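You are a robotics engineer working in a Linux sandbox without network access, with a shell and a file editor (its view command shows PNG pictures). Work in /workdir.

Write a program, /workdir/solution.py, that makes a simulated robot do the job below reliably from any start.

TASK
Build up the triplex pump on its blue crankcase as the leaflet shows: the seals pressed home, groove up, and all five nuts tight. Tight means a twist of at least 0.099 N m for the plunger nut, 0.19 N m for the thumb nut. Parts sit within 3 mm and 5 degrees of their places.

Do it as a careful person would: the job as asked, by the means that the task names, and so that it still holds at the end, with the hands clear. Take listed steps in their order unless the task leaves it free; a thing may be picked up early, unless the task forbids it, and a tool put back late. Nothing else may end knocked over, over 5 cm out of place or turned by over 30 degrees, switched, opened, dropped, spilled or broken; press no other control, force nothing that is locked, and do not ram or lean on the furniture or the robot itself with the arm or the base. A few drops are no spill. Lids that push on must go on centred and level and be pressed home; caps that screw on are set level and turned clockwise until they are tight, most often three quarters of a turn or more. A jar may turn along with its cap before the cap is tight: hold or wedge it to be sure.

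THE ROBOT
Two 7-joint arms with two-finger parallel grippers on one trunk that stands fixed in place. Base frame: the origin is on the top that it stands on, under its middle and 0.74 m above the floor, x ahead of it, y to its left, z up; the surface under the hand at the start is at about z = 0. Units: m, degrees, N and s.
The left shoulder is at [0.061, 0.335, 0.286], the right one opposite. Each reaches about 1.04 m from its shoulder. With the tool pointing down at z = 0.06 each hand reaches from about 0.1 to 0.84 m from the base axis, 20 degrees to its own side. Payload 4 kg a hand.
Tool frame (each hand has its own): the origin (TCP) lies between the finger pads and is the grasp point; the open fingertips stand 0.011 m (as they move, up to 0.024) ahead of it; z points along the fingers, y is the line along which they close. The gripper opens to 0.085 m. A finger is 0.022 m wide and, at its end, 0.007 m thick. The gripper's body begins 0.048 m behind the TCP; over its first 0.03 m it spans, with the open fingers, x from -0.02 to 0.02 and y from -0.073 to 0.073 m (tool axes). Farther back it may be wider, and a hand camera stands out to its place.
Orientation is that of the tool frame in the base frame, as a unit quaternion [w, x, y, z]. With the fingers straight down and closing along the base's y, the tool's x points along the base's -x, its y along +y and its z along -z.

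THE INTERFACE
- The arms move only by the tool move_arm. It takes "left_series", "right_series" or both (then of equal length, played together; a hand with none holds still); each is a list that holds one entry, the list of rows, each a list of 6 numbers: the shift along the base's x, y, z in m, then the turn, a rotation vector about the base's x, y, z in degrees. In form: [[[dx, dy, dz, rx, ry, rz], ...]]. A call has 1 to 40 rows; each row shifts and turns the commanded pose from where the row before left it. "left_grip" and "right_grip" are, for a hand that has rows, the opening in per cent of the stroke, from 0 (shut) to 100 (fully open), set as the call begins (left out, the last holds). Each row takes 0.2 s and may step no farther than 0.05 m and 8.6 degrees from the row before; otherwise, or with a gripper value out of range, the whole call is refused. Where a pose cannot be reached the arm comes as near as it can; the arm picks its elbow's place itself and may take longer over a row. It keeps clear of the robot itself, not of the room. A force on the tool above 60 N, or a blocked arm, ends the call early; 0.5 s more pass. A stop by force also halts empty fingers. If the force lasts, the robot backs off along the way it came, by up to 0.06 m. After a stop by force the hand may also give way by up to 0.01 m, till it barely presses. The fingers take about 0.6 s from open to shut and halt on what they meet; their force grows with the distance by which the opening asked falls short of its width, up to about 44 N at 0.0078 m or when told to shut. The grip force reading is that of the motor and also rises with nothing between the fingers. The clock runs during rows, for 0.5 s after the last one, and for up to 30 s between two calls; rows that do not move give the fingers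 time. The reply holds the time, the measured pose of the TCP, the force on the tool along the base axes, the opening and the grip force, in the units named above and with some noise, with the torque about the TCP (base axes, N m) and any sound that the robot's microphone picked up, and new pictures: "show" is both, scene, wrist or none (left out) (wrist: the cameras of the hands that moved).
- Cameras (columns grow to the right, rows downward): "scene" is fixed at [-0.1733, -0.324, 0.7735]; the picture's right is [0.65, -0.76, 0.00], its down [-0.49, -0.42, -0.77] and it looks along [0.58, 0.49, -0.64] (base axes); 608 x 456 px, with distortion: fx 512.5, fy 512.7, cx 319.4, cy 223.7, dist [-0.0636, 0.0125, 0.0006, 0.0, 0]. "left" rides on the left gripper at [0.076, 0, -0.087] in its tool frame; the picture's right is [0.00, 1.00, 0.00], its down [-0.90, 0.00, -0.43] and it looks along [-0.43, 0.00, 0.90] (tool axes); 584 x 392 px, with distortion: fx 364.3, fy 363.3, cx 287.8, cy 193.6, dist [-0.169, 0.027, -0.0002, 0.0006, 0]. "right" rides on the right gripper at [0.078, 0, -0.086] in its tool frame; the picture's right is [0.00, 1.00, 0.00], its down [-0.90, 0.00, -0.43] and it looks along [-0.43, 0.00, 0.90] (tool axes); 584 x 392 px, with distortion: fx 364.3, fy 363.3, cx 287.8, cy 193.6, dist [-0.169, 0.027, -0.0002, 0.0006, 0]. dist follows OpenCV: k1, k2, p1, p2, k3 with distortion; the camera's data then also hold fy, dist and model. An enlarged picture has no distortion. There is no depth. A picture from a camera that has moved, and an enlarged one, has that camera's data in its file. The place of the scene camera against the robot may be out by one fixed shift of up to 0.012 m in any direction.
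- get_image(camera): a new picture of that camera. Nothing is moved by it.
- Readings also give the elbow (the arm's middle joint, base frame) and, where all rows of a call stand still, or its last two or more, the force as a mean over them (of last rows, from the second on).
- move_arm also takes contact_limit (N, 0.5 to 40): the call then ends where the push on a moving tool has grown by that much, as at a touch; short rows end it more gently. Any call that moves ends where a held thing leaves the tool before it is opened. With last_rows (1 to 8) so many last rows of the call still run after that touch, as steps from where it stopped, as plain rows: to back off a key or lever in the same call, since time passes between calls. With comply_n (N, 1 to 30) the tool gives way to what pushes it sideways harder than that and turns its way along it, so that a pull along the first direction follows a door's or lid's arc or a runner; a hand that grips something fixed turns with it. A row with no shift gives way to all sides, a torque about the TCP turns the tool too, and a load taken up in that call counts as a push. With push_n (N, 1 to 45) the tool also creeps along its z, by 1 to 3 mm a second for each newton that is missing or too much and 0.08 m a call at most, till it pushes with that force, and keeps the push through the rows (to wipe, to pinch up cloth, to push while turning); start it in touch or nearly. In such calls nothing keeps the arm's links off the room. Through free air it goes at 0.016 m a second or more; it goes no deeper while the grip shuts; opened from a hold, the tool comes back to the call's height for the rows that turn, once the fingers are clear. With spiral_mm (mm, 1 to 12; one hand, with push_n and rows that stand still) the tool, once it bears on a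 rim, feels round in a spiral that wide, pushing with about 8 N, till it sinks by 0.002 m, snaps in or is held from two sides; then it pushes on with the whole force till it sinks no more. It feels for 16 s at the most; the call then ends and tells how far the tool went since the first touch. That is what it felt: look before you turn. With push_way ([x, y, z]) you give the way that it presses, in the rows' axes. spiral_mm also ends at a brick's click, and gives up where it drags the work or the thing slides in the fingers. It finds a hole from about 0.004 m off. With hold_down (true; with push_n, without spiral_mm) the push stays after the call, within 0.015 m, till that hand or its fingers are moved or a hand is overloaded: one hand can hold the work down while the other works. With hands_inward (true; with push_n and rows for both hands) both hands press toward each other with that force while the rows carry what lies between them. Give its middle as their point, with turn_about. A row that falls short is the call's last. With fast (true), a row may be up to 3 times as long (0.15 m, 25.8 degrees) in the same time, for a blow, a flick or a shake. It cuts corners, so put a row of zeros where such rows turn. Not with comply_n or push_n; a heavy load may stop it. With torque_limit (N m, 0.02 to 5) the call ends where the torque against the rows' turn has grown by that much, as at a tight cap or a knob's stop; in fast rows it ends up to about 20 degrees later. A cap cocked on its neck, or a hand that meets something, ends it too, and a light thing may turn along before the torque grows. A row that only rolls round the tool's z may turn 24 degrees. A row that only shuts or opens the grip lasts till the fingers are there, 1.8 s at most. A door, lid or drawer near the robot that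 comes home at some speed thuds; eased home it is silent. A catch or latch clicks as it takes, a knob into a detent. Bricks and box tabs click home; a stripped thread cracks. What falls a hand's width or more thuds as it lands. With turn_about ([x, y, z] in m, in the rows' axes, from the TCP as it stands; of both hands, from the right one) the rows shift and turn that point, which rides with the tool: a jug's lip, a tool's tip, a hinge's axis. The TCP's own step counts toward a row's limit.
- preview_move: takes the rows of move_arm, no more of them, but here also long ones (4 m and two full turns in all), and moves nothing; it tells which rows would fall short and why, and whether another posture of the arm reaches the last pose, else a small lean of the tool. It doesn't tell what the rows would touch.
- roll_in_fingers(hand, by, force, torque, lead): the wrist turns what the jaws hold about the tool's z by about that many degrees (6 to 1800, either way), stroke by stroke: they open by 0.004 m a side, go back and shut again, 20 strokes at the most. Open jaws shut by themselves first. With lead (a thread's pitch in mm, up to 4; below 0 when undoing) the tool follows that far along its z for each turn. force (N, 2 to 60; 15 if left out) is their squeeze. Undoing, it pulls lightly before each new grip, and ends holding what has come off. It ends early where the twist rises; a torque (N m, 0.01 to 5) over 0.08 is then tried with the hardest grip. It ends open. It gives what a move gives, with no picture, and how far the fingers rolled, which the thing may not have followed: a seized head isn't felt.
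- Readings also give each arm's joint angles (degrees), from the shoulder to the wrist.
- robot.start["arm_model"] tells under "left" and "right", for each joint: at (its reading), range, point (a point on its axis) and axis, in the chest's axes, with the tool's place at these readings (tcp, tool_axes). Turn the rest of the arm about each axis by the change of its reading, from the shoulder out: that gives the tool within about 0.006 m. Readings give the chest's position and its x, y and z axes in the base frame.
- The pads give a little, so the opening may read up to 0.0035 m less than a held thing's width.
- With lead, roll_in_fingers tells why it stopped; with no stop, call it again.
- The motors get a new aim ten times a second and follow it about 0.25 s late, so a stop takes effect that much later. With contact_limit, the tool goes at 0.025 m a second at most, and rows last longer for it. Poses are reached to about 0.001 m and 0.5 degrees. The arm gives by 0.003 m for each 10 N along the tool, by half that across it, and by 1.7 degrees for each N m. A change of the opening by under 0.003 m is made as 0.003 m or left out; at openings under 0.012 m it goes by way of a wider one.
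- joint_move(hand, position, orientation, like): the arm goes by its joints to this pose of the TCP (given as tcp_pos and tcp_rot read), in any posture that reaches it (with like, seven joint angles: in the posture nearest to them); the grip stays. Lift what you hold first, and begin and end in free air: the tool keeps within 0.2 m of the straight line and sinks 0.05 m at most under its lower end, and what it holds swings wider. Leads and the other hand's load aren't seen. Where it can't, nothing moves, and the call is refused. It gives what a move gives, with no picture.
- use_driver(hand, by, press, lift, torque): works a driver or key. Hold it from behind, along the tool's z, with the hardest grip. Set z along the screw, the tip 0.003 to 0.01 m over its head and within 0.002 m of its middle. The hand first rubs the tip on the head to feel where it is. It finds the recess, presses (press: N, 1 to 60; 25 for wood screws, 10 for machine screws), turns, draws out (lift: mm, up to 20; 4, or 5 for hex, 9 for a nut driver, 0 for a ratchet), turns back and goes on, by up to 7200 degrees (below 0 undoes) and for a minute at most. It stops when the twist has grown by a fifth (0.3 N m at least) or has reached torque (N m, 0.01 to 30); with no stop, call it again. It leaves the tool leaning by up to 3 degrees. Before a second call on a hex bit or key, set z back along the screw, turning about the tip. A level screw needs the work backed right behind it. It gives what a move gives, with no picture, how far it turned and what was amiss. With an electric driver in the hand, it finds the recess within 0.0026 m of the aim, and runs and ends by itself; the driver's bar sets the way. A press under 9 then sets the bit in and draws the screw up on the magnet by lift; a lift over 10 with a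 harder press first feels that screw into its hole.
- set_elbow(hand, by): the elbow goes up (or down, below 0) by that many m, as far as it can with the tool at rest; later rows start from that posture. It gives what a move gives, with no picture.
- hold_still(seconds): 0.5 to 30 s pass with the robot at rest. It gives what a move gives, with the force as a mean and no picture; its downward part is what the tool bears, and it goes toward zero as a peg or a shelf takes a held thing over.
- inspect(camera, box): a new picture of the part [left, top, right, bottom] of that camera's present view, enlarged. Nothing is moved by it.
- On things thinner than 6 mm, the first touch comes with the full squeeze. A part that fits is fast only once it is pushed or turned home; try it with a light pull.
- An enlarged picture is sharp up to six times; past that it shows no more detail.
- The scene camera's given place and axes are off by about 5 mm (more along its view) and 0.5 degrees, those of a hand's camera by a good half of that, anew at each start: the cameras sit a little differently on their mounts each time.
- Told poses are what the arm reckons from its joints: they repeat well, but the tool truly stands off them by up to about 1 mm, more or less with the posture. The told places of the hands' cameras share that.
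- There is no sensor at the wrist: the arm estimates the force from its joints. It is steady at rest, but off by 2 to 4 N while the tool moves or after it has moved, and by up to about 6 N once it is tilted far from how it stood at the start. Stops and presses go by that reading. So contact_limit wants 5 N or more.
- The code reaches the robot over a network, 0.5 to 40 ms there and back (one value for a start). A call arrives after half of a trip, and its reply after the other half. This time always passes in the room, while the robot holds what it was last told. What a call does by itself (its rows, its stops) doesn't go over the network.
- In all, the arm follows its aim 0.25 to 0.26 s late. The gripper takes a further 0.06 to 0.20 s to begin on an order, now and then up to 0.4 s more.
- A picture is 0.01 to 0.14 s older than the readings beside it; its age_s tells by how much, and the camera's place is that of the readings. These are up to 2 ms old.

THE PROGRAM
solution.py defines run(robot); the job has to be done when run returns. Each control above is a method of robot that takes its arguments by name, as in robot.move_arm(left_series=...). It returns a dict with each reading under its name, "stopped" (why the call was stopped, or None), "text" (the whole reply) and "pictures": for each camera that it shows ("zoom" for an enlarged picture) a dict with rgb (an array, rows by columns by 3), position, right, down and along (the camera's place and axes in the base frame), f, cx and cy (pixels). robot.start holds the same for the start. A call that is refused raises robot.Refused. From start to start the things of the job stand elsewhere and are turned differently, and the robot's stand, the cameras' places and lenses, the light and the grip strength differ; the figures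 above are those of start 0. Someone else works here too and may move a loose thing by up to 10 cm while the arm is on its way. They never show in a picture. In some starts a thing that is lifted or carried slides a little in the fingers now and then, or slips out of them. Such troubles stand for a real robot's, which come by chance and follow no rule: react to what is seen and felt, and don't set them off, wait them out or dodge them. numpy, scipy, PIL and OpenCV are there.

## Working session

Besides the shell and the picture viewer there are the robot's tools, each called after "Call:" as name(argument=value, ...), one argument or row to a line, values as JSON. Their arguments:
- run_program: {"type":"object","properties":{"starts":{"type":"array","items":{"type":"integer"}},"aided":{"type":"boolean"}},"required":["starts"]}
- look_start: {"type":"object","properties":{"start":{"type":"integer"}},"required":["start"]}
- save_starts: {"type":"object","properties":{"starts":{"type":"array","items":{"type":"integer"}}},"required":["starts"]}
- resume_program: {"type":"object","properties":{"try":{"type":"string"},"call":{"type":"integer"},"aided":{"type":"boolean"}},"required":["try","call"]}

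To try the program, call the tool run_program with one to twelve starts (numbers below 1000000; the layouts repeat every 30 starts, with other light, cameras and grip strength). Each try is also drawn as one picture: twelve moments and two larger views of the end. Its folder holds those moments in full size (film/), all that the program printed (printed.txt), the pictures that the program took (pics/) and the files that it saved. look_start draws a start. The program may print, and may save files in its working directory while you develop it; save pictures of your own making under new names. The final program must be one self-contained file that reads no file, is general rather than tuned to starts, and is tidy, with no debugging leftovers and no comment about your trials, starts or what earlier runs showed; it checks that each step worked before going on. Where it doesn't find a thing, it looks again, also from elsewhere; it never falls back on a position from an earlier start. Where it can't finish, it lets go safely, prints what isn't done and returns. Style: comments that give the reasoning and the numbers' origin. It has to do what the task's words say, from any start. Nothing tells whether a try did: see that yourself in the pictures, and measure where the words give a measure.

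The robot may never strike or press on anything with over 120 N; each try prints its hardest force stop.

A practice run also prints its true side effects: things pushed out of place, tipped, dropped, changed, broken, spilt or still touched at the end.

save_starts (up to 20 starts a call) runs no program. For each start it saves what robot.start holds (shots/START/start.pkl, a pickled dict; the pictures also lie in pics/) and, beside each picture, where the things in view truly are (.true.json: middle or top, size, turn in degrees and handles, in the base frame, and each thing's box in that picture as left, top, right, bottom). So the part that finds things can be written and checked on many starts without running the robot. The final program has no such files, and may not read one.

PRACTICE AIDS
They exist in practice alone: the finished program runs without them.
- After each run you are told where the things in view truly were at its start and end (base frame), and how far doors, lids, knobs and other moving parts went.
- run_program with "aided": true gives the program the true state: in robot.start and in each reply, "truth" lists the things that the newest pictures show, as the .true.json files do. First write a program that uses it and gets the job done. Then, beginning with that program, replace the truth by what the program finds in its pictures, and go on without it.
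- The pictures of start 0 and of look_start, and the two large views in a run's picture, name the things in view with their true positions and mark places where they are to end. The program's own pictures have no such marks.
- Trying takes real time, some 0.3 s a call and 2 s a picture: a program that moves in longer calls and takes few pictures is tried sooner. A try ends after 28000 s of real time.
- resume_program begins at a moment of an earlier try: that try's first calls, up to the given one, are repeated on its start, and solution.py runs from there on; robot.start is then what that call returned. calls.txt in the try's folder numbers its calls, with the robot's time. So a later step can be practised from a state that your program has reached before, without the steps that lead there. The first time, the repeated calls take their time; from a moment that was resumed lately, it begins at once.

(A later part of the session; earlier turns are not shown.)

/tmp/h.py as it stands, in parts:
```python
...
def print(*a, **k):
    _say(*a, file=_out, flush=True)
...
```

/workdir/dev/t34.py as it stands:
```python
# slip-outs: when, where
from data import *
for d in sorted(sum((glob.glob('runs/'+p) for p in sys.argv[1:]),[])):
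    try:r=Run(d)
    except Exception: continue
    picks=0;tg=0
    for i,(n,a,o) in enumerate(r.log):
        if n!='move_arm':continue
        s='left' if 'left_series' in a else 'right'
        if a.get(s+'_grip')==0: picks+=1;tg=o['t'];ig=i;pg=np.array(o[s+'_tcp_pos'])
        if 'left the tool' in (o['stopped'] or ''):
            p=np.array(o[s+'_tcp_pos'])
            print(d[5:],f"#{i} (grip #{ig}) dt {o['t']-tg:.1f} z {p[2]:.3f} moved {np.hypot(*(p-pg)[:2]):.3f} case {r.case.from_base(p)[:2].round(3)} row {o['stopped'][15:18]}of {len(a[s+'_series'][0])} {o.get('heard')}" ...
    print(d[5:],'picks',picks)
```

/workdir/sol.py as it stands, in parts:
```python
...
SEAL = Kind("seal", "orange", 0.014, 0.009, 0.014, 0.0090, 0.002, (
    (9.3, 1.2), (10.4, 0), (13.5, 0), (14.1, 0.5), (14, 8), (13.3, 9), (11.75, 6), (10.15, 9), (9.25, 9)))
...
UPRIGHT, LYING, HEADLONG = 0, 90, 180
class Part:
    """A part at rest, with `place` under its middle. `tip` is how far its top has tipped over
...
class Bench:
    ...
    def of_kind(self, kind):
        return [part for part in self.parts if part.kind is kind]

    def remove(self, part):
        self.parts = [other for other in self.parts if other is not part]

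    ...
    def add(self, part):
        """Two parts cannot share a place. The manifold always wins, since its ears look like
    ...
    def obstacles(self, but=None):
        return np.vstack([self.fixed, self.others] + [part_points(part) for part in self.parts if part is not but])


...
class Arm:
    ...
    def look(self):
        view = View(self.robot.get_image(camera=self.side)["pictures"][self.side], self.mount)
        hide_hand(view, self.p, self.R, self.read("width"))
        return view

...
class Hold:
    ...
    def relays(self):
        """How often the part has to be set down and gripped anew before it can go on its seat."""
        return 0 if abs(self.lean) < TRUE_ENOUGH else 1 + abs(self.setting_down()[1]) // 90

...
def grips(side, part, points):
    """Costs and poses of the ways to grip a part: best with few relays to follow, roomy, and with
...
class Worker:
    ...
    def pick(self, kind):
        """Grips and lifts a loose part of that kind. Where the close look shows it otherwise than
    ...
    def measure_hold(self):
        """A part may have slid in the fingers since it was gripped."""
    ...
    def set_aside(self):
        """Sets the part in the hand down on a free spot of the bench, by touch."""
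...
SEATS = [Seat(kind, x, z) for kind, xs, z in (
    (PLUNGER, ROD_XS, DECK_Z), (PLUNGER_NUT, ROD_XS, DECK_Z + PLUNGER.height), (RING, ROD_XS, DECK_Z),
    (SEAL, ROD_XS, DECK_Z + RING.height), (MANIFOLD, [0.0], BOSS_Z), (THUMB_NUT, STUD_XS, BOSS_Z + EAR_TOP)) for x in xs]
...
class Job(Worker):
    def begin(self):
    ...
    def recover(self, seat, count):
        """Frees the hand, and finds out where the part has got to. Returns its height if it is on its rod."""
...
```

```bash
cd /workdir && sed -n 38,66p runs/018_start20/debug.txt | cut -c1-230; echo; sed -n '232,246p;340,380p' runs/018_start4/debug.txt | cut -c1-200
```

```text
identify plunger 0/0:139/148~0 90/49:-39/134~3
pick plunger [ 0.3137 -0.0133  0.    ] 0 0 pose 230.0 0.0
   #51 move_ r17 t110.9 p[ 0.3136 -0.0135  0.041 ] F[-1.2 -0.5  1.9] Tz0.19 w0.0344 q[ 30  42 -31 113  36  36 -35] 
   #52 move_ r1 t112.0 p[ 0.3138 -0.0133  0.042 ] F[-0.8 -1.1  1. ] Tz0.17 w0.018 q[ 30  41 -32 113  36  36 -34] 
   #53 move_ r3 t113.1 p[ 0.3139 -0.0132  0.0817] F[-0.2  0.4  0. ] Tz-0.06 w0.018 q[ 27  37 -36 111  32  42 -31] 
   #54 move_ r19 t117.5 p[ 0.4871 -0.2621  0.1761] F[-1.3  0.3  1. ] Tz0.15 w0.018 q[ -3  26 -16 100   8  55 -61] 
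hold plunger [ 0.0963 -0.     21.9999] 0.4 slid [ 0.6655  1.3338 -0.1606] 0.4 share 0.44
   #57 move_ r40 t126.2 p[ 0.4867 -0.2603  0.0901] F[-1.   1.5  2.6] Tz0.01 w0.018 q[  0  34 -13 106  10  42 -63] stopped in row 40 (right hand): the force on the tool changed by as much as was asked; the commanded pose now 
lowered plunger 0.0 high 0.3
   #58 move_ r1 t127.1 p[ 0.4867 -0.2604  0.09  ] F[-0.5  1.6  1.8] Tz0.02 w0.034 q[  0  34 -13 106  10  42 -63] 
   #59 move_ r3 t128.2 p[ 0.4878 -0.2603  0.165 ] F[-0.4 -0.2 -0.4] Tz-0.07 w0.034 q[ -2  27 -14 100   7  54 -61] 
   #60 move_ r17 t132.6 p[ 0.5201 -0.229   0.184 ] F[-1.2  0.9  0.8] Tz0.14 w0.0852 q[  2  45 -32  72  27  89  10] 
seen plunger 0.0 [ 0.8679 -0.8785  1.0782] 105 0.68
TROUBLE no plunger is found where it can be gripped
   #63 move_ r1 t133.9 p[ 0.5201 -0.229   0.184 ] F[-1.2  0.9  0.7] Tz0.13 w0.0344 q[  2  45 -32  72  27  89  10] 
   #64 move_ r1 t134.6 p[ 0.52   -0.229   0.1848] F[-1.3  1.   0.4] Tz0.08 w0.0344 q[  2  45 -32  72  27  89  10] 
   #65 move_ r6 t137.0 p[ 0.4914 -0.2006  0.1845] F[-0.3  1.9  2.1] Tz0.06 w0.0852 q[  5  43 -33  76  26  87   6] 
seen plunger 0.04 [-0.5237  0.54   36.553 ] -105 -0.68
   #68 move_ r12 t140.2 p[ 0.4928 -0.2769  0.31  ] F[-0.9 -0.4 -1.7] Tz0.21 w0.0852 q[-60  21 -64 101  -9  55  65] 
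   #70 move_ r13 t143.8 p[ 0.4355 -0.2705  0.3597] F[-1.   0.9 -0.7] Tz-0.01 w0.0852 q[-28  14 -48  85  11  85 -11] 
   #71 joint r t146.7 p[ 0.4348 -0.2704  0.3603] F[-1.3  0.5  0.4] Tz0.14 w0.0852 q[ 8  9 -1 86  0 84  0] 
   #72 move_ r11 t149.8 p[ 0.3995 -0.3174  0.1126] F[-0.8  0.5  1.2] Tz0.11 w0.0344 q[  4  22   3 123  -2  36 -10] 
identify plunger 0/0:125/147~0 90/84:-24/119~0
pick plunger [ 0.3843 -0.3147  0.    ] 0 0 pose 170.0 0.0
   #75 move_ r17 t154.7 p[ 0.3838 -0.3145  0.0419] F[-1.3  0.3  1.6] Tz0.22 w0.0344 q[  4  31   2 129  -2  20 -10] 
   #76 move_ r1 t155.6 p[ 0.3838 -0.3145  0.042 ] F[-1.3  0.4  1.9] Tz0.22 w0.018 q[  4  31   2 129  -2  20 -10] 
   #77 move_ r3 t156.7 p[ 0.3843 -0.3147  0.082 ] F[-1.1 -0.1 -0.4] Tz-0.04 w0.018 q[  4  25   2 127  -2  28 -10] 
   #78 move_ r11 t159.4 p[ 0.4578 -0.2332  0.1765] F[-1.3 -1.6  0.2] Tz-0.08 w0.018 q[ 21  22  10 105  -5  53 -54] 
hold plunger [ 0.4901  0.     22.    ] 0.0 slid [0.1514 1.4601 0.3517] 1.0 share 0.5

pressed 24 snap
   #243 move_ r1 t1105.8 p[ 0.4461 -0.2907  0.0825] F[-0.3 -0.7  0.2] Tz-0.11 w0.0443 q[ 24  31  25 116 -21  37 -30] 
   #244 move_ r4 t1107.1 p[ 0.4462 -0.2916  0.1654] F[ 1.1 -1.8 -1.3] Tz-0.05 w0.0443 q[ 28  22  30 111 -14  50 -36] 
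   #245 move_ r17 t1111.5 p[ 0.4803 -0.2562  0.1731] F[ 0.2 -1.2 -1. ] Tz-0.02 w0.0849 q[22 36  9 85  5 76 29] 
seen seal -0.04 [ 0.2237 -0.2163  0.926 ] 151 0.92
   #248 move_ r16 t1115.7 p[ 0.4401 -0.4634  0.0954] F[ 1.  -2.2  0.7] Tz-0.22 w0.045 q[ -5  30  21 113 -16  39  16] 
identify seal 0/-1:261/268~0 90/153:-17/184~24 180/1:88/226~131 90/-17:17/190~0
pick seal [ 0.4257 -0.4585  0.    ] 0 -1 pose 160.0 0.0
   #251 move_ r17 t1121.0 p[ 0.4257 -0.4591  0.0254] F[ 0.5 -2.1  1.5] Tz-0.03 w0.045 q[ -8  38  16 118 -23  26  22] 
   #252 move_ r1 t1122.1 p[ 0.4254 -0.4588  0.0255] F[ 0.7 -0.9  1.1] Tz-0.03 w0.0 q[ -8  38  16 119 -23  26  22] 
TROUBLE the fingers did not close on the seal
   #253 move_ r1 t1123.3 p[ 0.4254 -0.4588  0.0255] F[ 0.7 -0.8  1.1] Tz-0.02 w0.045 q[ -8  38  16 119 -23  26  22] 
   #254 move_ r4 t1124.6 p[ 0.4258 -0.4587  0.1152] F[ 1.2 -0.3 -1.1] Tz-0.32 w0.045 q[ -3  26  23 115 -15  41  15] 
   #255 move_ r15 t1128.3 p[ 0.4256 -0.4032  0.31  ] F[ 0.7 -1.5  0.4] Tz0.1 w0.0849 q[ 69  24  80 103   6  68 -84] 
   #257 move_ r19 t1133.0 p[ 0.4332 -0.2583  0.36  ] F[ 0.4 -1.9 -0.9] Tz-0.3 w0.0849 q[ 60  14  64  88 -12  86  15] 
   #350 move_ r12 t1522.9 p[ 0.1674 -0.046   0.0694] F[-0.4 -1.9  0.9] Tz-0.03 w0.026 q[ 53  38 -11 111  -3  54 -21] 
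   #351 move_ r3 t1524.0 p[ 0.1674 -0.0466  0.0444] F[-0.4 -0.9  2.2] Tz0.02 w0.026 q[ 53  41 -11 112  -2  50 -21] 
   #352 move_ r21 t1527.8 p[ 0.168  -0.0457  0.0302] F[0.3 0.2 2.6] Tz0.05 w0.026 q[ 54  43 -10 112  -3  48 -20] stopped in row 16 (right hand): the force on the tool changed by as much as was asked; 
set down [ 0.1629 -0.0501 -0.0001] 0 220 lean 24.13658975522543 [0.28   0.4007 0.3429]
   #353 move_ r1 t1528.7 p[ 0.168  -0.0457  0.0302] F[0.2 0.1 2.1] Tz0.04 w0.0418 q[ 54  43 -10 112  -3  48 -20] 
   #354 move_ r3 t1529.9 p[ 0.1681 -0.0462  0.0803] F[ 0.2 -1.2  0.3] Tz-0.24 w0.0418 q[ 53  37 -11 111  -3  55 -20] 
   #355 move_ r11 t1532.6 p[ 0.1677 -0.0369  0.1007] F[ 1.3 -0.9  1.5] Tz-0.14 w0.0418 q[ 57  22 -16 128  10  32 -10] 
identify thumb nut 0/0:139/165~4 90/61:-39/144~28 180/-1:48/224~20 90/-173:-44/135~0
pick thumb nut [ 0.1636 -0.051   0.    ] 0 0 pose 250.0 0.0
   #358 move_ r16 t1537.6 p[ 0.163  -0.052   0.0306] F[ 0.7 -0.2  2.4] Tz-0.34 w0.0418 q[ 63  32  -8 134  16  15 -16] 
   #359 move_ r1 t1538.7 p[ 0.1637 -0.0513  0.0302] F[-0.2 -1.8  0.6] Tz-0.41 w0.026 q[ 62  32  -8 134  16  15 -16] 
   #360 move_ r3 t1539.9 p[ 0.1639 -0.0514  0.0705] F[-0.1 -1.4 -0.7] Tz-0.17 w0.0 q[ 59  25 -13 132  13  24 -13] stopped in row 3 (right hand): the held thing left the tool; the commanded pose is now
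TROUBLE the part slipped from the fingers
   #361 move_ r1 t1541.0 p[ 0.1639 -0.0513  0.0705] F[-0.1 -1.4 -0.7] Tz-0.18 w0.0425 q[ 59  25 -13 132  13  24 -13] 
   #362 move_ r4 t1542.4 p[ 0.1635 -0.0518  0.161 ] F[-0.7 -1.2 -1.3] Tz-0.09 w0.0425 q[ 53  12 -19 125   6  44  -6] 
   #363 move_ r18 t1547.2 p[ 0.2177 -0.0656  0.3098] F[-0.3 -2.  -0.2] Tz-0.53 w0.0853 q[ 24  13 -14 100 -21  86 131] 
   #365 move_ r9 t1549.7 p[ 0.2524 -0.0671  0.1398] F[-0.5 -0.6  0.5] Tz-0.24 w0.0853 q[ 26  34 -16 105 -11  66 145] 
stray [ 0.2112 -0.0673  0.    ] 0.9089033007621765
identify thumb nut 0/-1:-23/169~174 90/171:-17/126~0 180/0:163/235~58 90/-171:-19/126~0
   #369 move_ r23 t1556.1 p[ 0.2213 -0.0509  0.0879] F[-0.9 -0.2  2. ] Tz0.07 w0.0425 q[ 78  48  29  96 -16  77  18] 
identify thumb nut 0/-0:-23/153~132 90/43:-164/158~163 180/-0:113/189~42 90/-145:-95/195~96
pick thumb nut [ 0.2102 -0.0686  0.    ] 180 0 pose 240.0 35.0
   #372 move_ r15 t1560.9 p[ 0.2142 -0.0611  0.0276] F[-0.4 -0.7  2.3] Tz-0.03 w0.0425 q[ 77  53  27  99 -19  69  20] 
   #373 move_ r1 t1561.8 p[ 0.2142 -0.0612  0.0276] F[-0.4 -0.5  3. ] Tz-0.02 w0.0257 q[ 77  53  27  99 -19  69  20] 
   #374 move_ r3 t1562.9 p[ 0.2144 -0.0612  0.0677] F[-0.6 -0.2  0.1] Tz-0.01 w0.0257 q[ 78  49  29  99 -17  73  19] 
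   #375 move_ r22 t1568.8 p[ 0.6135 -0.3443  0.0627] F[ 0.8 -0.5  2.1] Tz-0.54 w0.0257 q[-30  72 -17  54 -29  87 131] 
   #376 move_ r3 t1570.0 p[ 0.6131 -0.344   0.0379] F[ 1.2 -1.3  2.6] Tz-0.25 w0.0257 q[-30  75 -17  54 -29  86 132] 
   #377 move_ r21 t1573.8 p[ 0.6132 -0.3443  0.0227] F[ 0.6 -0.6  3.4] Tz-0.43 w0.0257 q[-30  76 -17  53 -29  85 133] stopped in row 16 (right hand): the force on the tool changed by as much as was as
set down [ 0.6095 -0.3241 -0.0001] 90 460 lean -55.08028911115048 [0.0933 0.0404 0.0542]
   #378 move_ r1 t1574.7 p[ 0.6132 -0.3443  0.0226] F[ 0.8 -0.6  2.9] Tz-0.42 w0.0425 q[-30  76 -17  53 -28  85 133] 
   #379 move_ r3 t1575.8 p[ 0.6123 -0.3443  0.0722] F[ 1.  -1.   0.7] Tz-0.3 w0.0425 q[-31  71 -18  55 -29  87 130] 
   #380 move_ r32 t1582.8 p[ 0.6159 -0.3541  0.0889] F[ 1.3 -1.6  1.1] Tz-0.25 w0.0425 q[ -4  60  34  66 -55  90 -36] 
identify thumb nut 0/100:-101/153~96 90/100:152/216~23 180/0:-71/181~67 90/100:151/216~23
pick thumb nut [ 0.6161 -0.3228  0.    ] 90 460 pose 460.0505913355578 35.0
   #383 move_ r15 t1587.5 p[ 0.6203 -0.341   0.0277] F[-0.5 -1.1  1.8] Tz-0.24 w0.0425 q[ -3  66  33  67 -58  85 -33] 
   #384 move_ r1 t1589.0 p[ 0.6203 -0.3411  0.0273] F[-0.1 -1.1  2. ] Tz-0.25 w0.0251 q[ -3  66  33  67 -58  85 -33] 
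   #385 move_ r3 t1590.3 p[ 0.6201 -0.3412  0.068 ] F[ 1.  -1.2  0.4] Tz-0.29 w0.0 q[ -3  62  33  67 -56  88 -36] stopped in row 3 (right hand): the held thing left the tool; the commanded pose is now
TROUBLE the part slipped from the fingers
   #386 move_ r1 t1591.4 p[ 0.6201 -0.3414  0.0679] F[ 1.  -1.1  0.4] Tz-0.29 w0.0425 q[ -3  62  33  67 -56  88 -36] 
   #387 move_ r4 t1592.7 p[ 0.6202 -0.3415  0.1582] F[-0.2 -1.  -0.7] Tz-0.36 w0.0425 q[ -3  55  34  63 -53  95 -42] 
   #388 move_ r12 t1596.1 p[ 0.6201 -0.3392  0.3094] F[-1.7 -0.8  0.4] Tz0.02 w0.0849 q[ 34  45  60  58 -19  90 -76] 
```

```bash
cd /workdir && cat src/20_view.py src/25_edges.py src/30_case.py; cat dev/data.py; nproc
```

```text
# ---------------------------------------------------------------------------------------------
# Pictures

FAINTEST_EDGE = 3.0               # contrast per pixel; the cameras' grain stays below it


class View:
    """A picture and its camera. `mount` corrects the camera's told place: a shift and a small
    rotation vector (radians), both in the camera's own axes."""

    def __init__(self, picture, mount=np.zeros(6)):
        self.rgb = picture["rgb"]
        self.size = np.array(self.rgb.shape[1::-1])
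        self.focal = np.array([picture["f"], picture.get("fy", picture["f"])])
        self.centre = np.array([picture["cx"], picture["cy"]])
        self.dist = np.array(picture.get("dist", np.zeros(5)), float)
        self.told_eye = np.array(picture["position"], float)
        self.told_axes = np.column_stack([picture["right"], picture["down"], picture["along"]])
        self.set_mount(mount)
        self.hidden = np.zeros(self.rgb.shape[:2], bool)
        # The square root evens out edge contrast between shadow and highlight.
        self.soft = cv2.GaussianBlur(np.sqrt(self.rgb.astype(np.float32) * 255), (0, 0), 0.8)

    def set_mount(self, mount):
        self.eye = self.told_eye + self.told_axes @ mount[:3]
        self.axes = self.told_axes @ Rotation.from_rotvec(mount[3:]).as_matrix()

    def project(self, points):
        local = (np.asarray(points, float) - self.eye) @ self.axes
        depth = np.maximum(local[..., 2], 1e-4)
        x, y = local[..., 0] / depth, local[..., 1] / depth
        k1, k2, p1, p2, _ = self.dist
        r2 = np.minimum(x * x + y * y, 2.0)       # the lens model folds back far outside the picture
        gain = 1 + k1 * r2 + k2 * r2 * r2
        bent = np.stack([x * gain + 2 * p1 * x * y + p2 * (r2 + 2 * x * x),
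                         y * gain + p1 * (r2 + 2 * y * y) + 2 * p2 * x * y], axis=-1)
        return bent * self.focal + self.centre

    def on_plane(self, pixels, z):
        """The points at height z that these pixels look at."""
        flat = (np.asarray(pixels, float).reshape(-1, 1, 2) - self.centre) / self.focal
        flat = cv2.undistortPoints(flat, np.eye(3), self.dist).reshape(-1, 2)
        rays = np.column_stack([flat, np.ones(len(flat))]) @ self.axes.T
        return self.eye + rays * ((z - self.eye[2]) / np.minimum(rays[:, 2:], -1e-3))

    def hide(self, points):
        """Marks the convex body with these corners as being in the way."""
        hull = cv2.convexHull(np.clip(self.project(points), -4000, 4000).astype(np.int32))
        self.hidden |= cv2.fillConvexPoly(np.zeros(self.hidden.shape, np.uint8), hull, 1) > 0

    def inside(self, pixels, margin=0):
        return np.all((pixels >= margin) & (pixels <= self.size - 1 - margin), axis=-1)

    def scale(self, point):
        """Pixels per metre at a point."""
        return self.focal[0] / max((np.asarray(point) - self.eye) @ self.axes[:, 2], 1e-3)

    def box_around(self, point, radius):
        """The picture-shaped box that holds a ball; it is enlarged six times at most."""
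        half = np.clip(radius * self.scale(point) / self.size[1], 1 / 12, 0.5) * self.size
        middle = np.clip(self.project(point), half, self.size - half)
        return [int(round(v)) for v in (*(middle - half), *(middle + half))]


def sample(image, pixels):
    """Values of an image at pixels (any shape by 2); 0 outside."""
    flat = np.asarray(pixels, np.float32).reshape(-1, 2)
    padded = np.pad(flat, ((0, -len(flat) % 1024), (0, 0))).reshape(-1, 1024, 2)
    if not len(flat):
        return np.zeros(pixels.shape[:-1] + image.shape[2:])
    values = cv2.remap(image, padded[..., 0], padded[..., 1], cv2.INTER_LINEAR)
    return values.reshape(-1, *image.shape[2:])[:len(flat)].reshape(pixels.shape[:-1] + image.shape[2:])


# An outline is an array (n, 2, 3): points on a thing's edges, each with a second point a hair
# further along the same edge, so that moving and projecting it also gives the edge's direction.

def segment(start, end, count):
    start, end = np.array(start, float), np.array(end, float)
    points = start + ((np.arange(count) + 0.5) / count)[:, None] * (end - start)
    return np.stack([points, points + 1e-4 * unit(end - start)], axis=1)


def circle(x, z, radius, count, middle=0.0, span=360.0):
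    """A level circle about (x, 0, z), or the arc of it that is centred on the bearing `middle`."""
    angles = np.radians(middle + span * ((np.arange(count) + 0.5) / count - 0.5))[:, None] + [0, 0.01]
    return np.stack([x + radius * np.cos(angles), radius * np.sin(angles), z + 0 * angles], axis=-1)


def rectangle(half, z, count):
    corners = [(half[0] * i, half[1] * j, z) for i, j in ((1, 1), (-1, 1), (-1, -1), (1, -1))]
    return np.vstack([segment(corners[k - 1], corners[k], count if k % 2 else count // 2) for k in range(4)])


def flanks(eye, x, radius, low, high, count):
    """The two lines along which an upright cylinder at (x, 0) is seen to end."""
    toward = eye[:2] - [x, 0]
    spread = np.degrees(np.arccos(min(1.0, radius / np.linalg.norm(toward))))
    feet = circle(x, 0, radius, 2, bearing(toward), 4 * spread)[:, 0]
    return np.vstack([segment(foot + up(low), foot + up(high), count) for foot in feet])


def edge_profiles(view, outline, reach):
    """Pixels of an outline, their normals, and the contrast at each half pixel along those."""
    ends = view.project(outline)
    pixels, along = ends[:, 0], unit(ends[:, 1] - ends[:, 0])
    normals = along[:, ::-1] * [-1, 1]
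    steps = np.arange(-reach - 1, reach + 1.01, 0.5)
    lines = pixels[:, None] + steps[:, None] * normals[:, None]
    colours = np.mean([sample(view.soft, lines + k * along[:, None]) for k in (-1.5, 0, 1.5)], axis=0)
    contrast = np.linalg.norm(colours[:, 2:] - colours[:, :-2], axis=-1)
    return pixels, normals, steps[1:-1], contrast * view.inside(pixels, reach + 3)[:, None]


def nearest_edges(view, outline, reach):
    """For each point of an outline: the edge that best combines strength with nearness, its
    normal, and whether it stands out of the grain."""
    pixels, normals, steps, contrast = edge_profiles(view, outline, reach)
    inner = contrast[:, 1:-1]
    peaks = inner * (inner >= contrast[:, :-2]) * (inner > contrast[:, 2:])
    best = (peaks * np.exp(-(steps[1:-1] / reach) ** 2)).argmax(axis=1)
    rows = np.arange(len(best))
    before, at, after = (contrast[rows, best + k] for k in range(3))
    offsets = steps[best + 1] + 0.25 * (before - after) / np.minimum(before - 2 * at + after, -1e-6)
    found = peaks[rows, best] > FAINTEST_EDGE
    return pixels + (offsets * found)[:, None] * normals, normals, found


def best_shift(view, outline, shifts, cap=3 * FAINTEST_EDGE, reach=1.0):
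    """The one of many shifts that lays an outline within `reach` pixels of the most edges.
    Contrast counts only up to a cap, so that many faint edges outweigh a few glaring ones."""
    ends = view.project(outline)
    normals = reach * unit(ends[:, 1] - ends[:, 0])[:, ::-1] * [-1, 1]
    pixels = view.project(outline[:, 0] + shifts[:, None])
    contrast = np.linalg.norm(sample(view.soft, pixels + normals) - sample(view.soft, pixels - normals), axis=-1)
    scores = np.mean(np.tanh(contrast / (cap * reach)) * view.inside(pixels, 2), axis=1)
    return shifts[scores.argmax()], float(scores.max())


def grid(step, *reaches):
    """All shifts of up to so much along x, y and, if it is given, z."""
    ticks = [np.arange(-round(reach / step), round(reach / step) + 1) * step for reach in (*reaches, 0)[:3]]
    return np.stack(np.meshgrid(*ticks), axis=-1).reshape(-1, 3)


def fit_edges(model, start, spread, reaches, expected=None):
    """Adjusts the unknowns x until the outlines lie on the pictures' edges. `model(x)` lists
    pairs of view and outline; `spread` is how far each unknown may be from `expected`; edges are
    sought within each of `reaches` (pixels) in turn. Returns x and the share of points that fit."""
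    x, spread = np.array(start, float), np.array(spread, float)
    expected = x.copy() if expected is None else expected

    def pixels(values):
        return np.vstack([view.project(outline[:, 0]) for view, outline in model(values)])

    for reach in reaches:
        edges, normals, found = map(np.concatenate, zip(*(nearest_edges(*pair, reach) for pair in model(x))))
        now = pixels(x)
        misses = np.sum((now - edges) * normals, axis=1)
        slopes = np.column_stack([np.sum((pixels(x + nudge) - now) * normals, axis=1) / 0.01
                                  for nudge in np.diag(0.01 * spread)])
        tolerance, step = max(0.3, reach / 4), np.zeros(len(x))
        for _ in range(8):                        # Cauchy weights let stray edges go
            weights = found / (9 * (tolerance ** 2 + (misses + slopes @ step) ** 2))
            step = -np.linalg.solve(slopes.T @ (slopes * weights[:, None]) + np.eye(len(x)),
                                    slopes.T @ (weights * misses) + (x - expected) / spread)
        x = x + step * spread
    return x, float(np.mean(found & (np.abs(misses + slopes @ step) < max(0.7, reach / 2))))

# ---------------------------------------------------------------------------------------------
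# Finding the crankcase

def blueness(rgb):
    r, g, b = cv2.GaussianBlur(rgb.astype(np.float32), (0, 0), 0.8).transpose(2, 0, 1) + 4
    return np.clip(((b - np.maximum(r, g)) / b - 0.15) / 0.15, 0, 1)


def rough_crankcase(views):
    """Best guess at the crankcase, and its score from 0 to 1. From above it shows two blue bands
    0.17 m long beside the deck; those in the leaflet's drawings are half as long. A slanting
    view shows one band only, which puts the guess off by up to 0.04 m."""
    step, best = 0.003, (0.0, None)
    xs, ys = np.arange(0.0, 0.9, step), np.arange(-0.8, 0.8, step)
    level = np.stack(np.broadcast_arrays(xs[:, None], ys[None, :], 0.04), axis=-1)
    offsets = np.stack(np.meshgrid(*[np.arange(-45, 46) * step] * 2, indexing="ij"), axis=-1)
    for view in views:
        blue = sample(blueness(view.rgb), view.project(level))
        for yaw in range(0, 180, 3):
            along, across = np.abs(offsets @ about("z", yaw)[:2, :2]).transpose(2, 0, 1)
            bands = (along < 0.088) & (across > 0.027) & (across < 0.041)
            bare = (along < 0.115) & (across < 0.07) & ((along > 0.092) | (across < 0.024))
            score = cv2.filter2D(blue, -1, ((bands - 0.7 * bare) / bands.sum()).astype(np.float32))
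            i, j = np.unravel_index(score.argmax(), score.shape)
            if score[i, j] > best[0]:
                best = (float(score[i, j]), Frame([xs[i], ys[j], 0.0], yaw))
    return best[1], best[0]


def crankcase_outline(view, case):
    eye = case.from_base(view.eye)
    edges = [rectangle(DECK_HALF, DECK_Z, 40), rectangle(PLATE_HALF, PLATE_Z, 30)]
    posts = [(x, DECK_Z, ROD_TOP) for x in ROD_XS] + [(x, BOSS_Z, STUD_TOP) for x in STUD_XS]
    for x, low, high in posts:                    # the flanks end under the thread
        edges += [flanks(eye, x, ROD_RADIUS, low + 0.002, high - 0.012, 10), circle(x, high, ROD_END_RADIUS, 12)]
    edges += [circle(x, BOSS_Z, BOSS_RADIUS, 20) for x in STUD_XS]
    return case.to_base(np.vstack(edges))


def calibrate(views, rough, doubt):
    """Finds the crankcase and the camera's mount together, from views taken all round it: a
    wrong mount would make it seem to circle as the hand turns. `doubt` is how far off the rough
    place may be. Returns both, and the share of the outline that fits."""
    def lay(view, yaw):
        outline = crankcase_outline(view, Frame(rough.p, yaw))
        return best_shift(view, outline, grid(0.0015, 0.021, 0.021), 8 * FAINTEST_EDGE)

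    def model(x):
        for view, shift in zip(views, x[10:].reshape(-1, 3)):
            view.set_mount(x[4:10])
            yield view, crankcase_outline(view, Frame(x[:3] + shift, x[3]))

    yaw = max(rough.yaw + np.arange(-4, 5), key=lambda turn: lay(views[0], turn)[1])
    expected = np.r_[rough.p, yaw, np.zeros(6 + 3 * len(views))]
    start = np.r_[expected[:10], np.ravel([lay(view, yaw)[0] for view in views])]
    # The bench is at z = 0, the mount is off by some 3 mm and 0.3 degrees, and each view has an
    # error of its own since the arm's true place differs from the told one with its posture.
    spread = np.r_[doubt, doubt, 0.0003, 3.0, [0.004] * 3, [0.005] * 3, [0.0003] * (3 * len(views))]
    x, share = fit_edges(model, start, spread, (7, 6, 5, 4, 3, 2, 1.5), expected)
    return Frame(x[:3], x[3]), x[4:10], share


def refit_crankcase(view, case):
    """The crankcase as one close view shows it. The arm's error changes with its posture, so
    the place that counts is the one seen from where the parts are put on."""
    def model(x):
        yield view, crankcase_outline(view, Frame(case.p + x[:3], case.yaw + x[3]))

    x, _ = fit_edges(model, np.zeros(4), [0.001, 0.001, 0.0002, 0.3], (4, 3, 2, 1.5))
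    return Frame(case.p + x[:3], case.yaw + x[3])
import sys;sys.path[:0]=['.','dev']
from sol import *
from mont import *
import pickle,glob,re,json,time
np.set_printoptions(precision=4,suppress=True,linewidth=200)
NAMES={'ceramic plunger':'plunger','plunger nut':'plunger nut','brass ring':'brass ring','plunger seal':'seal','thumb nut':'thumb nut','pump manifold':'manifold'}
class Run:
    def __init__(s,d):
        s.d=d=d if d.startswith('runs') else 'runs/'+d;s.log=pickle.load(open(d+'/log.pkl','rb'));txt=open(d+'/debug.txt').read()
        m=re.search(r'^case \S+ \[(.*?)\] (\S+) \[(.*?)\]',txt,re.M)
        s.case=Frame([float(v) for v in m[1].split()],float(m[2]));s.mount=np.array([float(v) for v in m[3].split()])/1000
        files=[f for f in sorted(glob.glob(d+'/pics/*.png')) if '/000_' not in f];s.pics=[];k=0;s.truth={}
        for i,(name,args,o) in enumerate(s.log):
            for t in o.get('truth',[]):
                if t['name'] in NAMES and i<40: s.truth[(NAMES[t['name']],*t['centre'][:2])]=t
            if i==0: continue
            for c,p in o['pictures'].items():
                s.pics.append((i,c,p,files[k]));k+=1
        s.side=s.pics[0][1]
    def view(s,k):
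        i,c,p,f=s.pics[k];v=View(dict(p,rgb=np.array(Image.open(f).convert('RGB'))),s.mount);v.call=i
        o=[o for n,a,o in s.log[:i+1] if s.side+'_tcp_pos' in o][-1];q=o[s.side+'_tcp_rot']
        v.tcp=np.array(o[s.side+'_tcp_pos']);v.R=Rotation.from_quat([*q[1:],q[0]]).as_matrix();v.w=o[s.side+'_width'];v.zoom=c=='zoom'
        if c!='zoom':hide_hand(v,v.tcp,v.R,v.w)
        return v
    def at(s,call):
        return s.view([p[0] for p in s.pics].index(call))
    def views(s): return [s.view(k) for k in range(len(s.pics))]
def runs(*pats): return [Run(d) for p in pats for d in sorted(glob.glob('runs/'+p))]
2
```

```bash
cd /workdir && cat dev/exp1.py; cat build.sh; python3 dev/t34.py '01[4-8]_*' 2>&1 | tail -30
```

```text
def _truth(job, kind, place):
    T = [t for t in SPY.log[-1][2].get('truth', []) if np.hypot(*(np.array(t['centre']) - place)[:2]) < 0.03 and t['centre'][2] < 0.03 and t['size'][0] < 0.04]
    print('TRUE', kind.name, place, [(t['name'], t['centre'], t['tilt'], t['yaw']) for t in T])

def _tip_over(job, kind, part, tip):
    """Turns a part a quarter turn toward lying or standing on its head."""
    arm, bench = job.arm, job.bench
    for again in range(2):
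        yaws = part.yaw + np.array([0, 180]) if part.tip == LYING else np.arange(0, 360, 10)
        O = [(room_to_grip(arm.side, part, q, bench.obstacles(part)), q) for lean in (LEAN_BACK, LEAN_FORTH) for q in [grip_pose(part, y, lean) for y in yaws]
             if tip == 90 or abs(Hold.of(part, q).lean) > 100]
        pref = LEAN_BACK if np.random.rand() < .5 else LEAN_FORTH
        O = sorted([o for o in O if o[0] > 0.006], key=lambda o: -min(o[0], .02) - .01 * (o[1].lean == pref) + abs(posture(arm.side, o[1])[6]) / 1e5)
        q = next((q for r, q in O[:10] if job.go(hover_pose(q), open_width(kind))), None)
        if q is not None: break
        if part.tip == LYING and not again:
            part = part.moved(0, 180); continue
        return None
    seen = job.examine(part)
    if seen and seen.tip == part.tip:
        part = seen if part.tip != LYING or abs(wrap(seen.yaw - part.yaw)) < 90 else seen.moved(0, 180)
        bench.remove(seen)
    q = grip_pose(part, q.yaw + (wrap(part.yaw - q.yaw, 180) if part.tip == LYING else 0), q.lean)
    job.grip(part, q); arm.rise(arm.p[2] + 0.04, step=0.015)
    other = LEAN_FORTH + LEAN_BACK - q.lean
    job.hold.setting_down = lambda: (other, 180 if tip == 180 else int(q.lean - other))
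    job.set_aside()
    return bench.parts[-1]

def _study(job, kind, part):
    bench = job.bench
    count = len(bench.of_kind(kind)); bench.remove(part)
    found = job.search(kind, count, [part.place + [0.05, -0.04, 0]]); print('FOUND', found); _truth(job, kind, part.place)
    y0 = job.arm.pose.yaw
    for turn, h in ((70, CLOSE_Z), (-70, CLOSE_Z), (120, OVER_ALL)):
        v = job.view_of(part.place + (0 if h == CLOSE_Z else np.array([-.08, .05, 0])), h, y0 + turn)
        if v and h == CLOSE_Z: identify(job.arm.look_closely(v, part.centre, 0.04), part)
    new = [p for p in bench.of_kind(kind) if np.linalg.norm(p.place - part.place) < .015]
    if new and new[0].tip == part.tip and (part.tip != LYING or abs(wrap(new[0].yaw - part.yaw)) < 30): return new[0]
    print('RESTORED')
    for p in new: bench.remove(p)
    bench.add(part); return part

def _run(robot):
    job = Job(robot); job.begin(); bench = job.bench
    for kind in (SEAL, PLUNGER_NUT, THUMB_NUT, RING, PLUNGER):
        print('=====', kind.name)
        try:
            part = None
            for p in sorted(bench.of_kind(kind), key=lambda p: -p.score):
                part = _tip_over(job, kind, p, 90)
                if part: break
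            part = _study(job, kind, part)
            if kind not in REVERSIBLE:
                p = _tip_over(job, kind, part, 180)
                part = _study(job, kind, p) if p else part
            others = [p for p in bench.of_kind(kind) if p is not part]
            choices = job.choices
            job.choices = lambda arm, parts: choices(arm, [p for p in parts if all(np.linalg.norm(p.place - o.place) > .012 for o in others)])
            for _ in range(5):
                job.pick(kind); done = not job.hold.relays(); job.measure_hold(); job.set_aside()
                if done: print('UPRIGHT AGAIN'); break
        except Exception:
            print(_tb.format_exc()); job.hold = None; job.arm.set_jaws(0.05); job.arm.rise(0.16)
            job.search(kind, 9, [job.arm.p * [1, 1, 0]])
        job.__dict__.pop('choices', None)
#!/bin/bash
cd /workdir; cat src/[0-9]*.py > sol.py; cat sol.py $1 > solution.py; python3 -c "import ast;ast.parse(open('solution.py').read())"
014_start1 #178 (grip #178) dt 0.0 z 0.125 moved 0.000 case [-0.041 -0.002] row 1 (of 1 None
014_start1 #427 (grip #406) dt 164.8 z 0.125 moved 0.001 case [-0.04  -0.001] row 1 (of 1 None
014_start1 #446 (grip #435) dt 70.0 z 0.125 moved 0.001 case [-0.04   0.001] row 1 (of 1 None
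014_start1 picks 18
014_start13 picks 17
014_start16 picks 6
014_start4 #326 (grip #325) dt 1.3 z 0.064 moved 0.000 case [-0.221  0.139] row 3 (of 3 None
014_start4 #462 (grip #454) dt 14.3 z 0.093 moved 0.003 case [-0.04  -0.001] row 1 (of 1 None
014_start4 picks 36
015_start1 picks 21
015_start16 #353 (grip #339) dt 30.7 z 0.093 moved 0.437 case [ 0.04 -0.  ] row 1 (of 1 None
015_start16 #369 (grip #361) dt 14.2 z 0.094 moved 0.001 case [0.04  0.001] row 1 (of 1 None
015_start16 picks 22
015_start2 picks 23
015_start8 #205 (grip #201) dt 5.0 z 0.041 moved 0.059 case [-0.092  0.209] row 1 (of 21 None
015_start8 picks 19
017_start12 picks 15
017_start17 picks 20
017_start3 picks 21
017_start5 picks 25
018_start20 picks 17
018_start4 #360 (grip #359) dt 1.2 z 0.070 moved 0.000 case [0.329 0.03 ] row 3 (of 3 None
018_start4 #385 (grip #384) dt 1.3 z 0.068 moved 0.000 case [-0.199 -0.085] row 3 (of 3 None
018_start4 picks 23
018_start6 picks 20
018_start7 picks 20
```

```bash
cd /workdir && cat > dev/exp3.py <<'EOF'

MIRROR = SEAL._replace(name='mirror', section=tuple((r, 9 - z) for r, z in SEAL.section))
def _truth(place):
    T = [t for t in SPY.log[-1][2].get('truth', []) if np.hypot(*(np.array(t['centre']) - place)[:2]) < 0.03 and t['centre'][2] < 0.03 and t['size'][0] < 0.04]
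    print('TRUE', place, [(t['name'], t['centre'], t['tilt'], t['yaw']) for t in T])
def _flip(job):
    bench = job.bench; kinds = bench.kinds
    bench.kinds = [k for k in kinds if k is not SEAL]
    best = None
    for p in bench.of_kind(SEAL):
        m = Part(MIRROR, p.place, 0.0, HEADLONG); g = grips(job.main.side, m, bench.obstacles(p))
        if g and (best is None or min(c for c, _ in g) < best[0]): best = (min(c for c, _ in g), p, m)
    bench.remove(best[1]); bench.add(best[2])
    for _ in range(5):
        job.pick(MIRROR); job.set_aside()
        m = bench.of_kind(MIRROR)[0]
        if m.tip == UPRIGHT: break
    bench.remove(m); bench.kinds = kinds
    part = Part(SEAL, m.place); bench.add(part)
    print('FLIPPED')
    return part
def _run(robot):
    job = Job(robot); job.begin(); bench = job.bench
    _ex = job.examine
    def examine(g):
        p = _ex(g); _truth(g.place); return p
    job.examine = examine
    part = _flip(job)
    others = [p for p in bench.of_kind(SEAL) if p is not part]
    choices = job.choices
    job.choices = lambda arm, parts: choices(arm, [p for p in parts if all(np.linalg.norm(p.place - o.place) > .012 for o in others)])
    for _ in range(6):
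        try:
            job.pick(SEAL); done = not job.hold.relays(); job.measure_hold(); job.set_aside()
        except Trouble as e:
            print('TROUBLE', e); job.recover(SEATS[9], 3); continue
        if done: print('UPRIGHT AGAIN'); break
    job.arm.look(); _truth(job.arm.p)
EOF
cat dev/harness.py dev/exp3.py > /tmp/h.py; ./build.sh /tmp/h.py
```

```text
(no output)
```

Call:
run_program(
  starts=[9,10,22,24],
  aided=true,
)

```text
start 9: the program ran to its end; ended at 76 s after 36 calls; force stops 0; side effects: none; picture: runs/019_start9/film.png
truly, at the start (base frame, m): ceramic plunger middle [0.286, 0.365, 0.02], turned -131.0 degrees; brass ring middle [0.256, 0.178, 0.005], turned 60.0 degrees; ceramic plunger middle [0.203, 0.064, 0.02], turned 114.0 degrees; brass ring middle [0.235, -0.092, 0.005], turned 24.0 degrees; ceramic plunger middle [0.234, 0.261, 0.02], turned 65.0 degrees; brass ring middle [0.134, 0.031, 0.005], turned -104.0 degrees; pump manifold middle [0.474, 0.0, 0.028], turned 86.0 degrees; plunger nut middle [0.202, 0.374, 0.007], turned 23.0 degrees; plunger seal middle [0.389, -0.027, 0.005], turned 120.0 degrees; plunger nut middle [0.217, 0.109, 0.007], turned 8.0 degrees; plunger seal middle [0.289, 0.005, 0.005], turned -127.0 degrees; plunger nut middle [0.419, 0.472, 0.007], turned -130.0 degrees; plunger seal middle [0.368, -0.082, 0.005], turned 85.0 degrees; thumb nut middle [0.174, 0.322, 0.007], turned 28.0 degrees; thumb nut middle [0.478, 0.236, 0.007], turned -166.0 degrees; push pin middle [0.347, -0.235, 0.016], turned -90.0 degrees
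truly, at the end (base frame, m): ceramic plunger middle [0.286, 0.365, 0.02], turned -131.0 degrees; brass ring middle [0.256, 0.178, 0.005], turned 60.0 degrees; ceramic plunger middle [0.203, 0.064, 0.02], turned 114.0 degrees; brass ring middle [0.235, -0.092, 0.005], turned 24.0 degrees; ceramic plunger middle [0.234, 0.261, 0.02], turned 65.0 degrees; brass ring middle [0.134, 0.031, 0.005], turned -104.0 degrees; pump manifold middle [0.474, 0.0, 0.028], turned 86.0 degrees; plunger nut middle [0.202, 0.374, 0.007], turned 23.0 degrees; plunger seal middle [0.389, -0.027, 0.005], turned 120.0 degrees; plunger nut middle [0.217, 0.109, 0.007], turned 8.0 degrees; plunger seal middle [0.232, 0.02, 0.005], turned -146.0 degrees; plunger nut middle [0.419, 0.472, 0.007], turned -130.0 degrees; plunger seal middle [0.368, -0.082, 0.005], turned 85.0 degrees; thumb nut middle [0.174, 0.322, 0.007], turned 28.0 degrees; thumb nut middle [0.478, 0.236, 0.007], turned -166.0 degrees; push pin middle [0.347, -0.235, 0.016], turned -90.0 degrees
.set_aside()
    ~~~~~~~~^^^^^^^^
  File "solution.py", line 1347, in pick
    self.grip(part, pose)
    ~~~~~~~~~^^^^^^^^^^^^
  File "solution.py", line 1360, in grip
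    raise Trouble(f"the fingers did not close on the {part.kind.name}")
<run_path>.Trouble: the fingers did not close on the mirror

start 10: the program ran to its end; ended at 203 s after 100 calls; force stops 0; side effects: none; picture: runs/019_start10/film.png
truly, at the start (base frame, m): ceramic plunger middle [0.259, 0.234, 0.02], turned -33.0 degrees; brass ring middle [0.476, 0.094, 0.005], turned 57.0 degrees; ceramic plunger middle [0.425, 0.412, 0.02], turned -137.0 degrees; brass ring middle [0.267, 0.312, 0.005], turned 49.0 degrees; ceramic plunger middle [0.179, 0.217, 0.02], turned -121.0 degrees; brass ring middle [0.47, 0.152, 0.005], turned -36.0 degrees; pump manifold middle [0.482, -0.12, 0.028], turned -177.0 degrees; plunger nut middle [0.19, 0.365, 0.007], turned 52.0 degrees; plunger seal middle [0.347, 0.022, 0.005], turned -13.0 degrees; plunger nut middle [0.433, 0.488, 0.007], turned -26.0 degrees; plunger seal middle [0.398, 0.052, 0.005], turned -8.0 degrees; plunger nut middle [0.238, 0.379, 0.007], turned 3.0 degrees; plunger seal middle [0.24, 0.044, 0.005], turned 154.0 degrees; thumb nut middle [0.325, 0.448, 0.007], turned 93.0 degrees; thumb nut middle [0.283, 0.378, 0.007], turned 124.0 degrees; leaflet middle [0.629, 0.22, 0.133], turned -90.0 degrees
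truly, at the end (base frame, m): ceramic plunger middle [0.259, 0.234, 0.02], turned -33.0 degrees; brass ring middle [0.476, 0.094, 0.005], turned 57.0 degrees; ceramic plunger middle [0.425, 0.412, 0.02], turned -137.0 degrees; brass ring middle [0.267, 0.312, 0.005], turned 49.0 degrees; ceramic plunger middle [0.179, 0.217, 0.02], turned -121.0 degrees; brass ring middle [0.47, 0.152, 0.005], turned -36.0 degrees; pump manifold middle [0.482, -0.12, 0.028], turned -177.0 degrees; plunger nut middle [0.19, 0.365, 0.007], turned 52.0 degrees; plunger seal middle [0.347, 0.022, 0.005], turned -13.0 degrees; plunger nut middle [0.433, 0.488, 0.007], turned -26.0 degrees; plunger seal middle [0.398, 0.052, 0.005], turned -8.0 degrees; plunger nut middle [0.238, 0.379, 0.007], turned 3.0 degrees; plunger seal middle [0.54, 0.521, 0.005], turned 55.0 degrees; thumb nut middle [0.325, 0.448, 0.007], turned 93.0 degrees; thumb nut middle [0.283, 0.378, 0.007], turned 124.0 degrees; leaflet middle [0.629, 0.22, 0.133], turned -90.0 degrees

start 22: the program ran to its end; ended at 218 s after 111 calls; force stops 0; side effects: none; picture: runs/019_start22/film.png
truly, at the start (base frame, m): ceramic plunger middle [0.228, 0.01, 0.02], turned 35.0 degrees; brass ring middle [0.319, -0.253, 0.005], turned 91.0 degrees; ceramic plunger middle [0.43, -0.046, 0.02], turned -119.0 degrees; brass ring middle [0.454, -0.443, 0.005], turned -158.0 degrees; ceramic plunger middle [0.108, -0.217, 0.02], turned 2.0 degrees; brass ring middle [0.617, -0.217, 0.005], turned -167.0 degrees; pump manifold middle [0.593, -0.407, 0.028], turned 119.0 degrees; plunger nut middle [0.35, -0.296, 0.007], turned 105.0 degrees; plunger seal middle [0.242, -0.267, 0.005], turned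 -107.0 degrees; plunger nut middle [0.436, -0.104, 0.007], turned 139.0 degrees; plunger seal middle [0.321, -0.37, 0.005], turned 145.0 degrees; plunger nut middle [0.264, -0.21, 0.007], turned -10.0 degrees; plunger seal middle [0.435, -0.358, 0.005], turned 32.0 degrees; thumb nut middle [0.207, -0.165, 0.007], turned 99.0 degrees; thumb nut middle [0.504, -0.13, 0.007], turned -160.0 degrees; leaflet middle [0.607, -0.001, 0.133], turned -45.0 degrees
truly, at the end (base frame, m): ceramic plunger middle [0.228, 0.01, 0.02], turned 35.0 degrees; brass ring middle [0.319, -0.253, 0.005], turned 91.0 degrees; ceramic plunger middle [0.43, -0.046, 0.02], turned -119.0 degrees; brass ring middle [0.454, -0.443, 0.005], turned -158.0 degrees; ceramic plunger middle [0.108, -0.217, 0.02], turned 2.0 degrees; brass ring middle [0.617, -0.217, 0.005], turned -167.0 degrees; pump manifold middle [0.593, -0.407, 0.028], turned 119.0 degrees; plunger nut middle [0.35, -0.296, 0.007], turned 105.0 degrees; plunger seal middle [0.242, -0.267, 0.005], turned -107.0 degrees; plunger nut middle [0.436, -0.104, 0.007], turned 139.0 degrees; plunger seal middle [0.418, -0.573, 0.005], turned -107.0 degrees; plunger nut middle [0.264, -0.21, 0.007], turned -10.0 degrees; plunger seal middle [0.435, -0.358, 0.005], turned 32.0 degrees; thumb nut middle [0.207, -0.165, 0.007], turned 99.0 degrees; thumb nut middle [0.504, -0.13, 0.007], turned -160.0 degrees; safety catch middle [0.664, -0.535, 0.01], turned -45.0 degrees

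start 24: the program ran to its end; ended at 240 s after 119 calls; force stops 0; side effects: none; picture: runs/019_start24/film.png
truly, at the start (base frame, m): ceramic plunger middle [0.248, -0.083, 0.02], turned -153.0 degrees; brass ring middle [0.377, -0.396, 0.005], turned 151.0 degrees; ceramic plunger middle [0.365, -0.317, 0.02], turned 111.0 degrees; brass ring middle [0.296, -0.328, 0.005], turned 4.0 degrees; ceramic plunger middle [0.45, -0.124, 0.02], turned 118.0 degrees; brass ring middle [0.61, -0.393, 0.005], turned 30.0 degrees; pump manifold middle [0.578, -0.22, 0.028], turned -60.0 degrees; plunger nut middle [0.34, 0.081, 0.007], turned 47.0 degrees; plunger seal middle [0.242, -0.167, 0.005], turned -93.0 degrees; plunger nut middle [0.346, -0.264, 0.007], turned -41.0 degrees; plunger seal middle [0.563, -0.431, 0.005], turned -142.0 degrees; plunger nut middle [0.234, 0.05, 0.007], turned 178.0 degrees; plunger seal middle [0.495, -0.404, 0.005], turned 130.0 degrees; thumb nut middle [0.39, 0.008, 0.007], turned 115.0 degrees; thumb nut middle [0.296, -0.005, 0.007], turned -6.0 degrees; leaflet middle [0.602, 0.004, 0.133], turned -45.0 degrees
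truly, at the end (base frame, m): ceramic plunger middle [0.248, -0.083, 0.02], turned -153.0 degrees; brass ring middle [0.377, -0.396, 0.005], turned 151.0 degrees; ceramic plunger middle [0.365, -0.317, 0.02], turned 111.0 degrees; brass ring middle [0.296, -0.328, 0.005], turned 4.0 degrees; ceramic plunger middle [0.45, -0.124, 0.02], turned 118.0 degrees; brass ring middle [0.61, -0.393, 0.005], turned 30.0 degrees; pump manifold middle [0.578, -0.22, 0.028], turned -60.0 degrees; plunger nut middle [0.34, 0.081, 0.007], turned 47.0 degrees; plunger seal middle [0.242, -0.167, 0.005], turned -93.0 degrees; plunger nut middle [0.346, -0.264, 0.007], turned -41.0 degrees; plunger seal middle [0.563, -0.431, 0.005], turned -142.0 degrees; plunger nut middle [0.234, 0.05, 0.007], turned 178.0 degrees; plunger seal middle [0.525, -0.508, 0.005], turned 103.0 degrees; thumb nut middle [0.39, 0.008, 0.007], turned 115.0 degrees; thumb nut middle [0.296, -0.005, 0.007], turned -6.0 degrees; safety catch middle [0.665, -0.535, 0.01], turned -45.0 degrees
```

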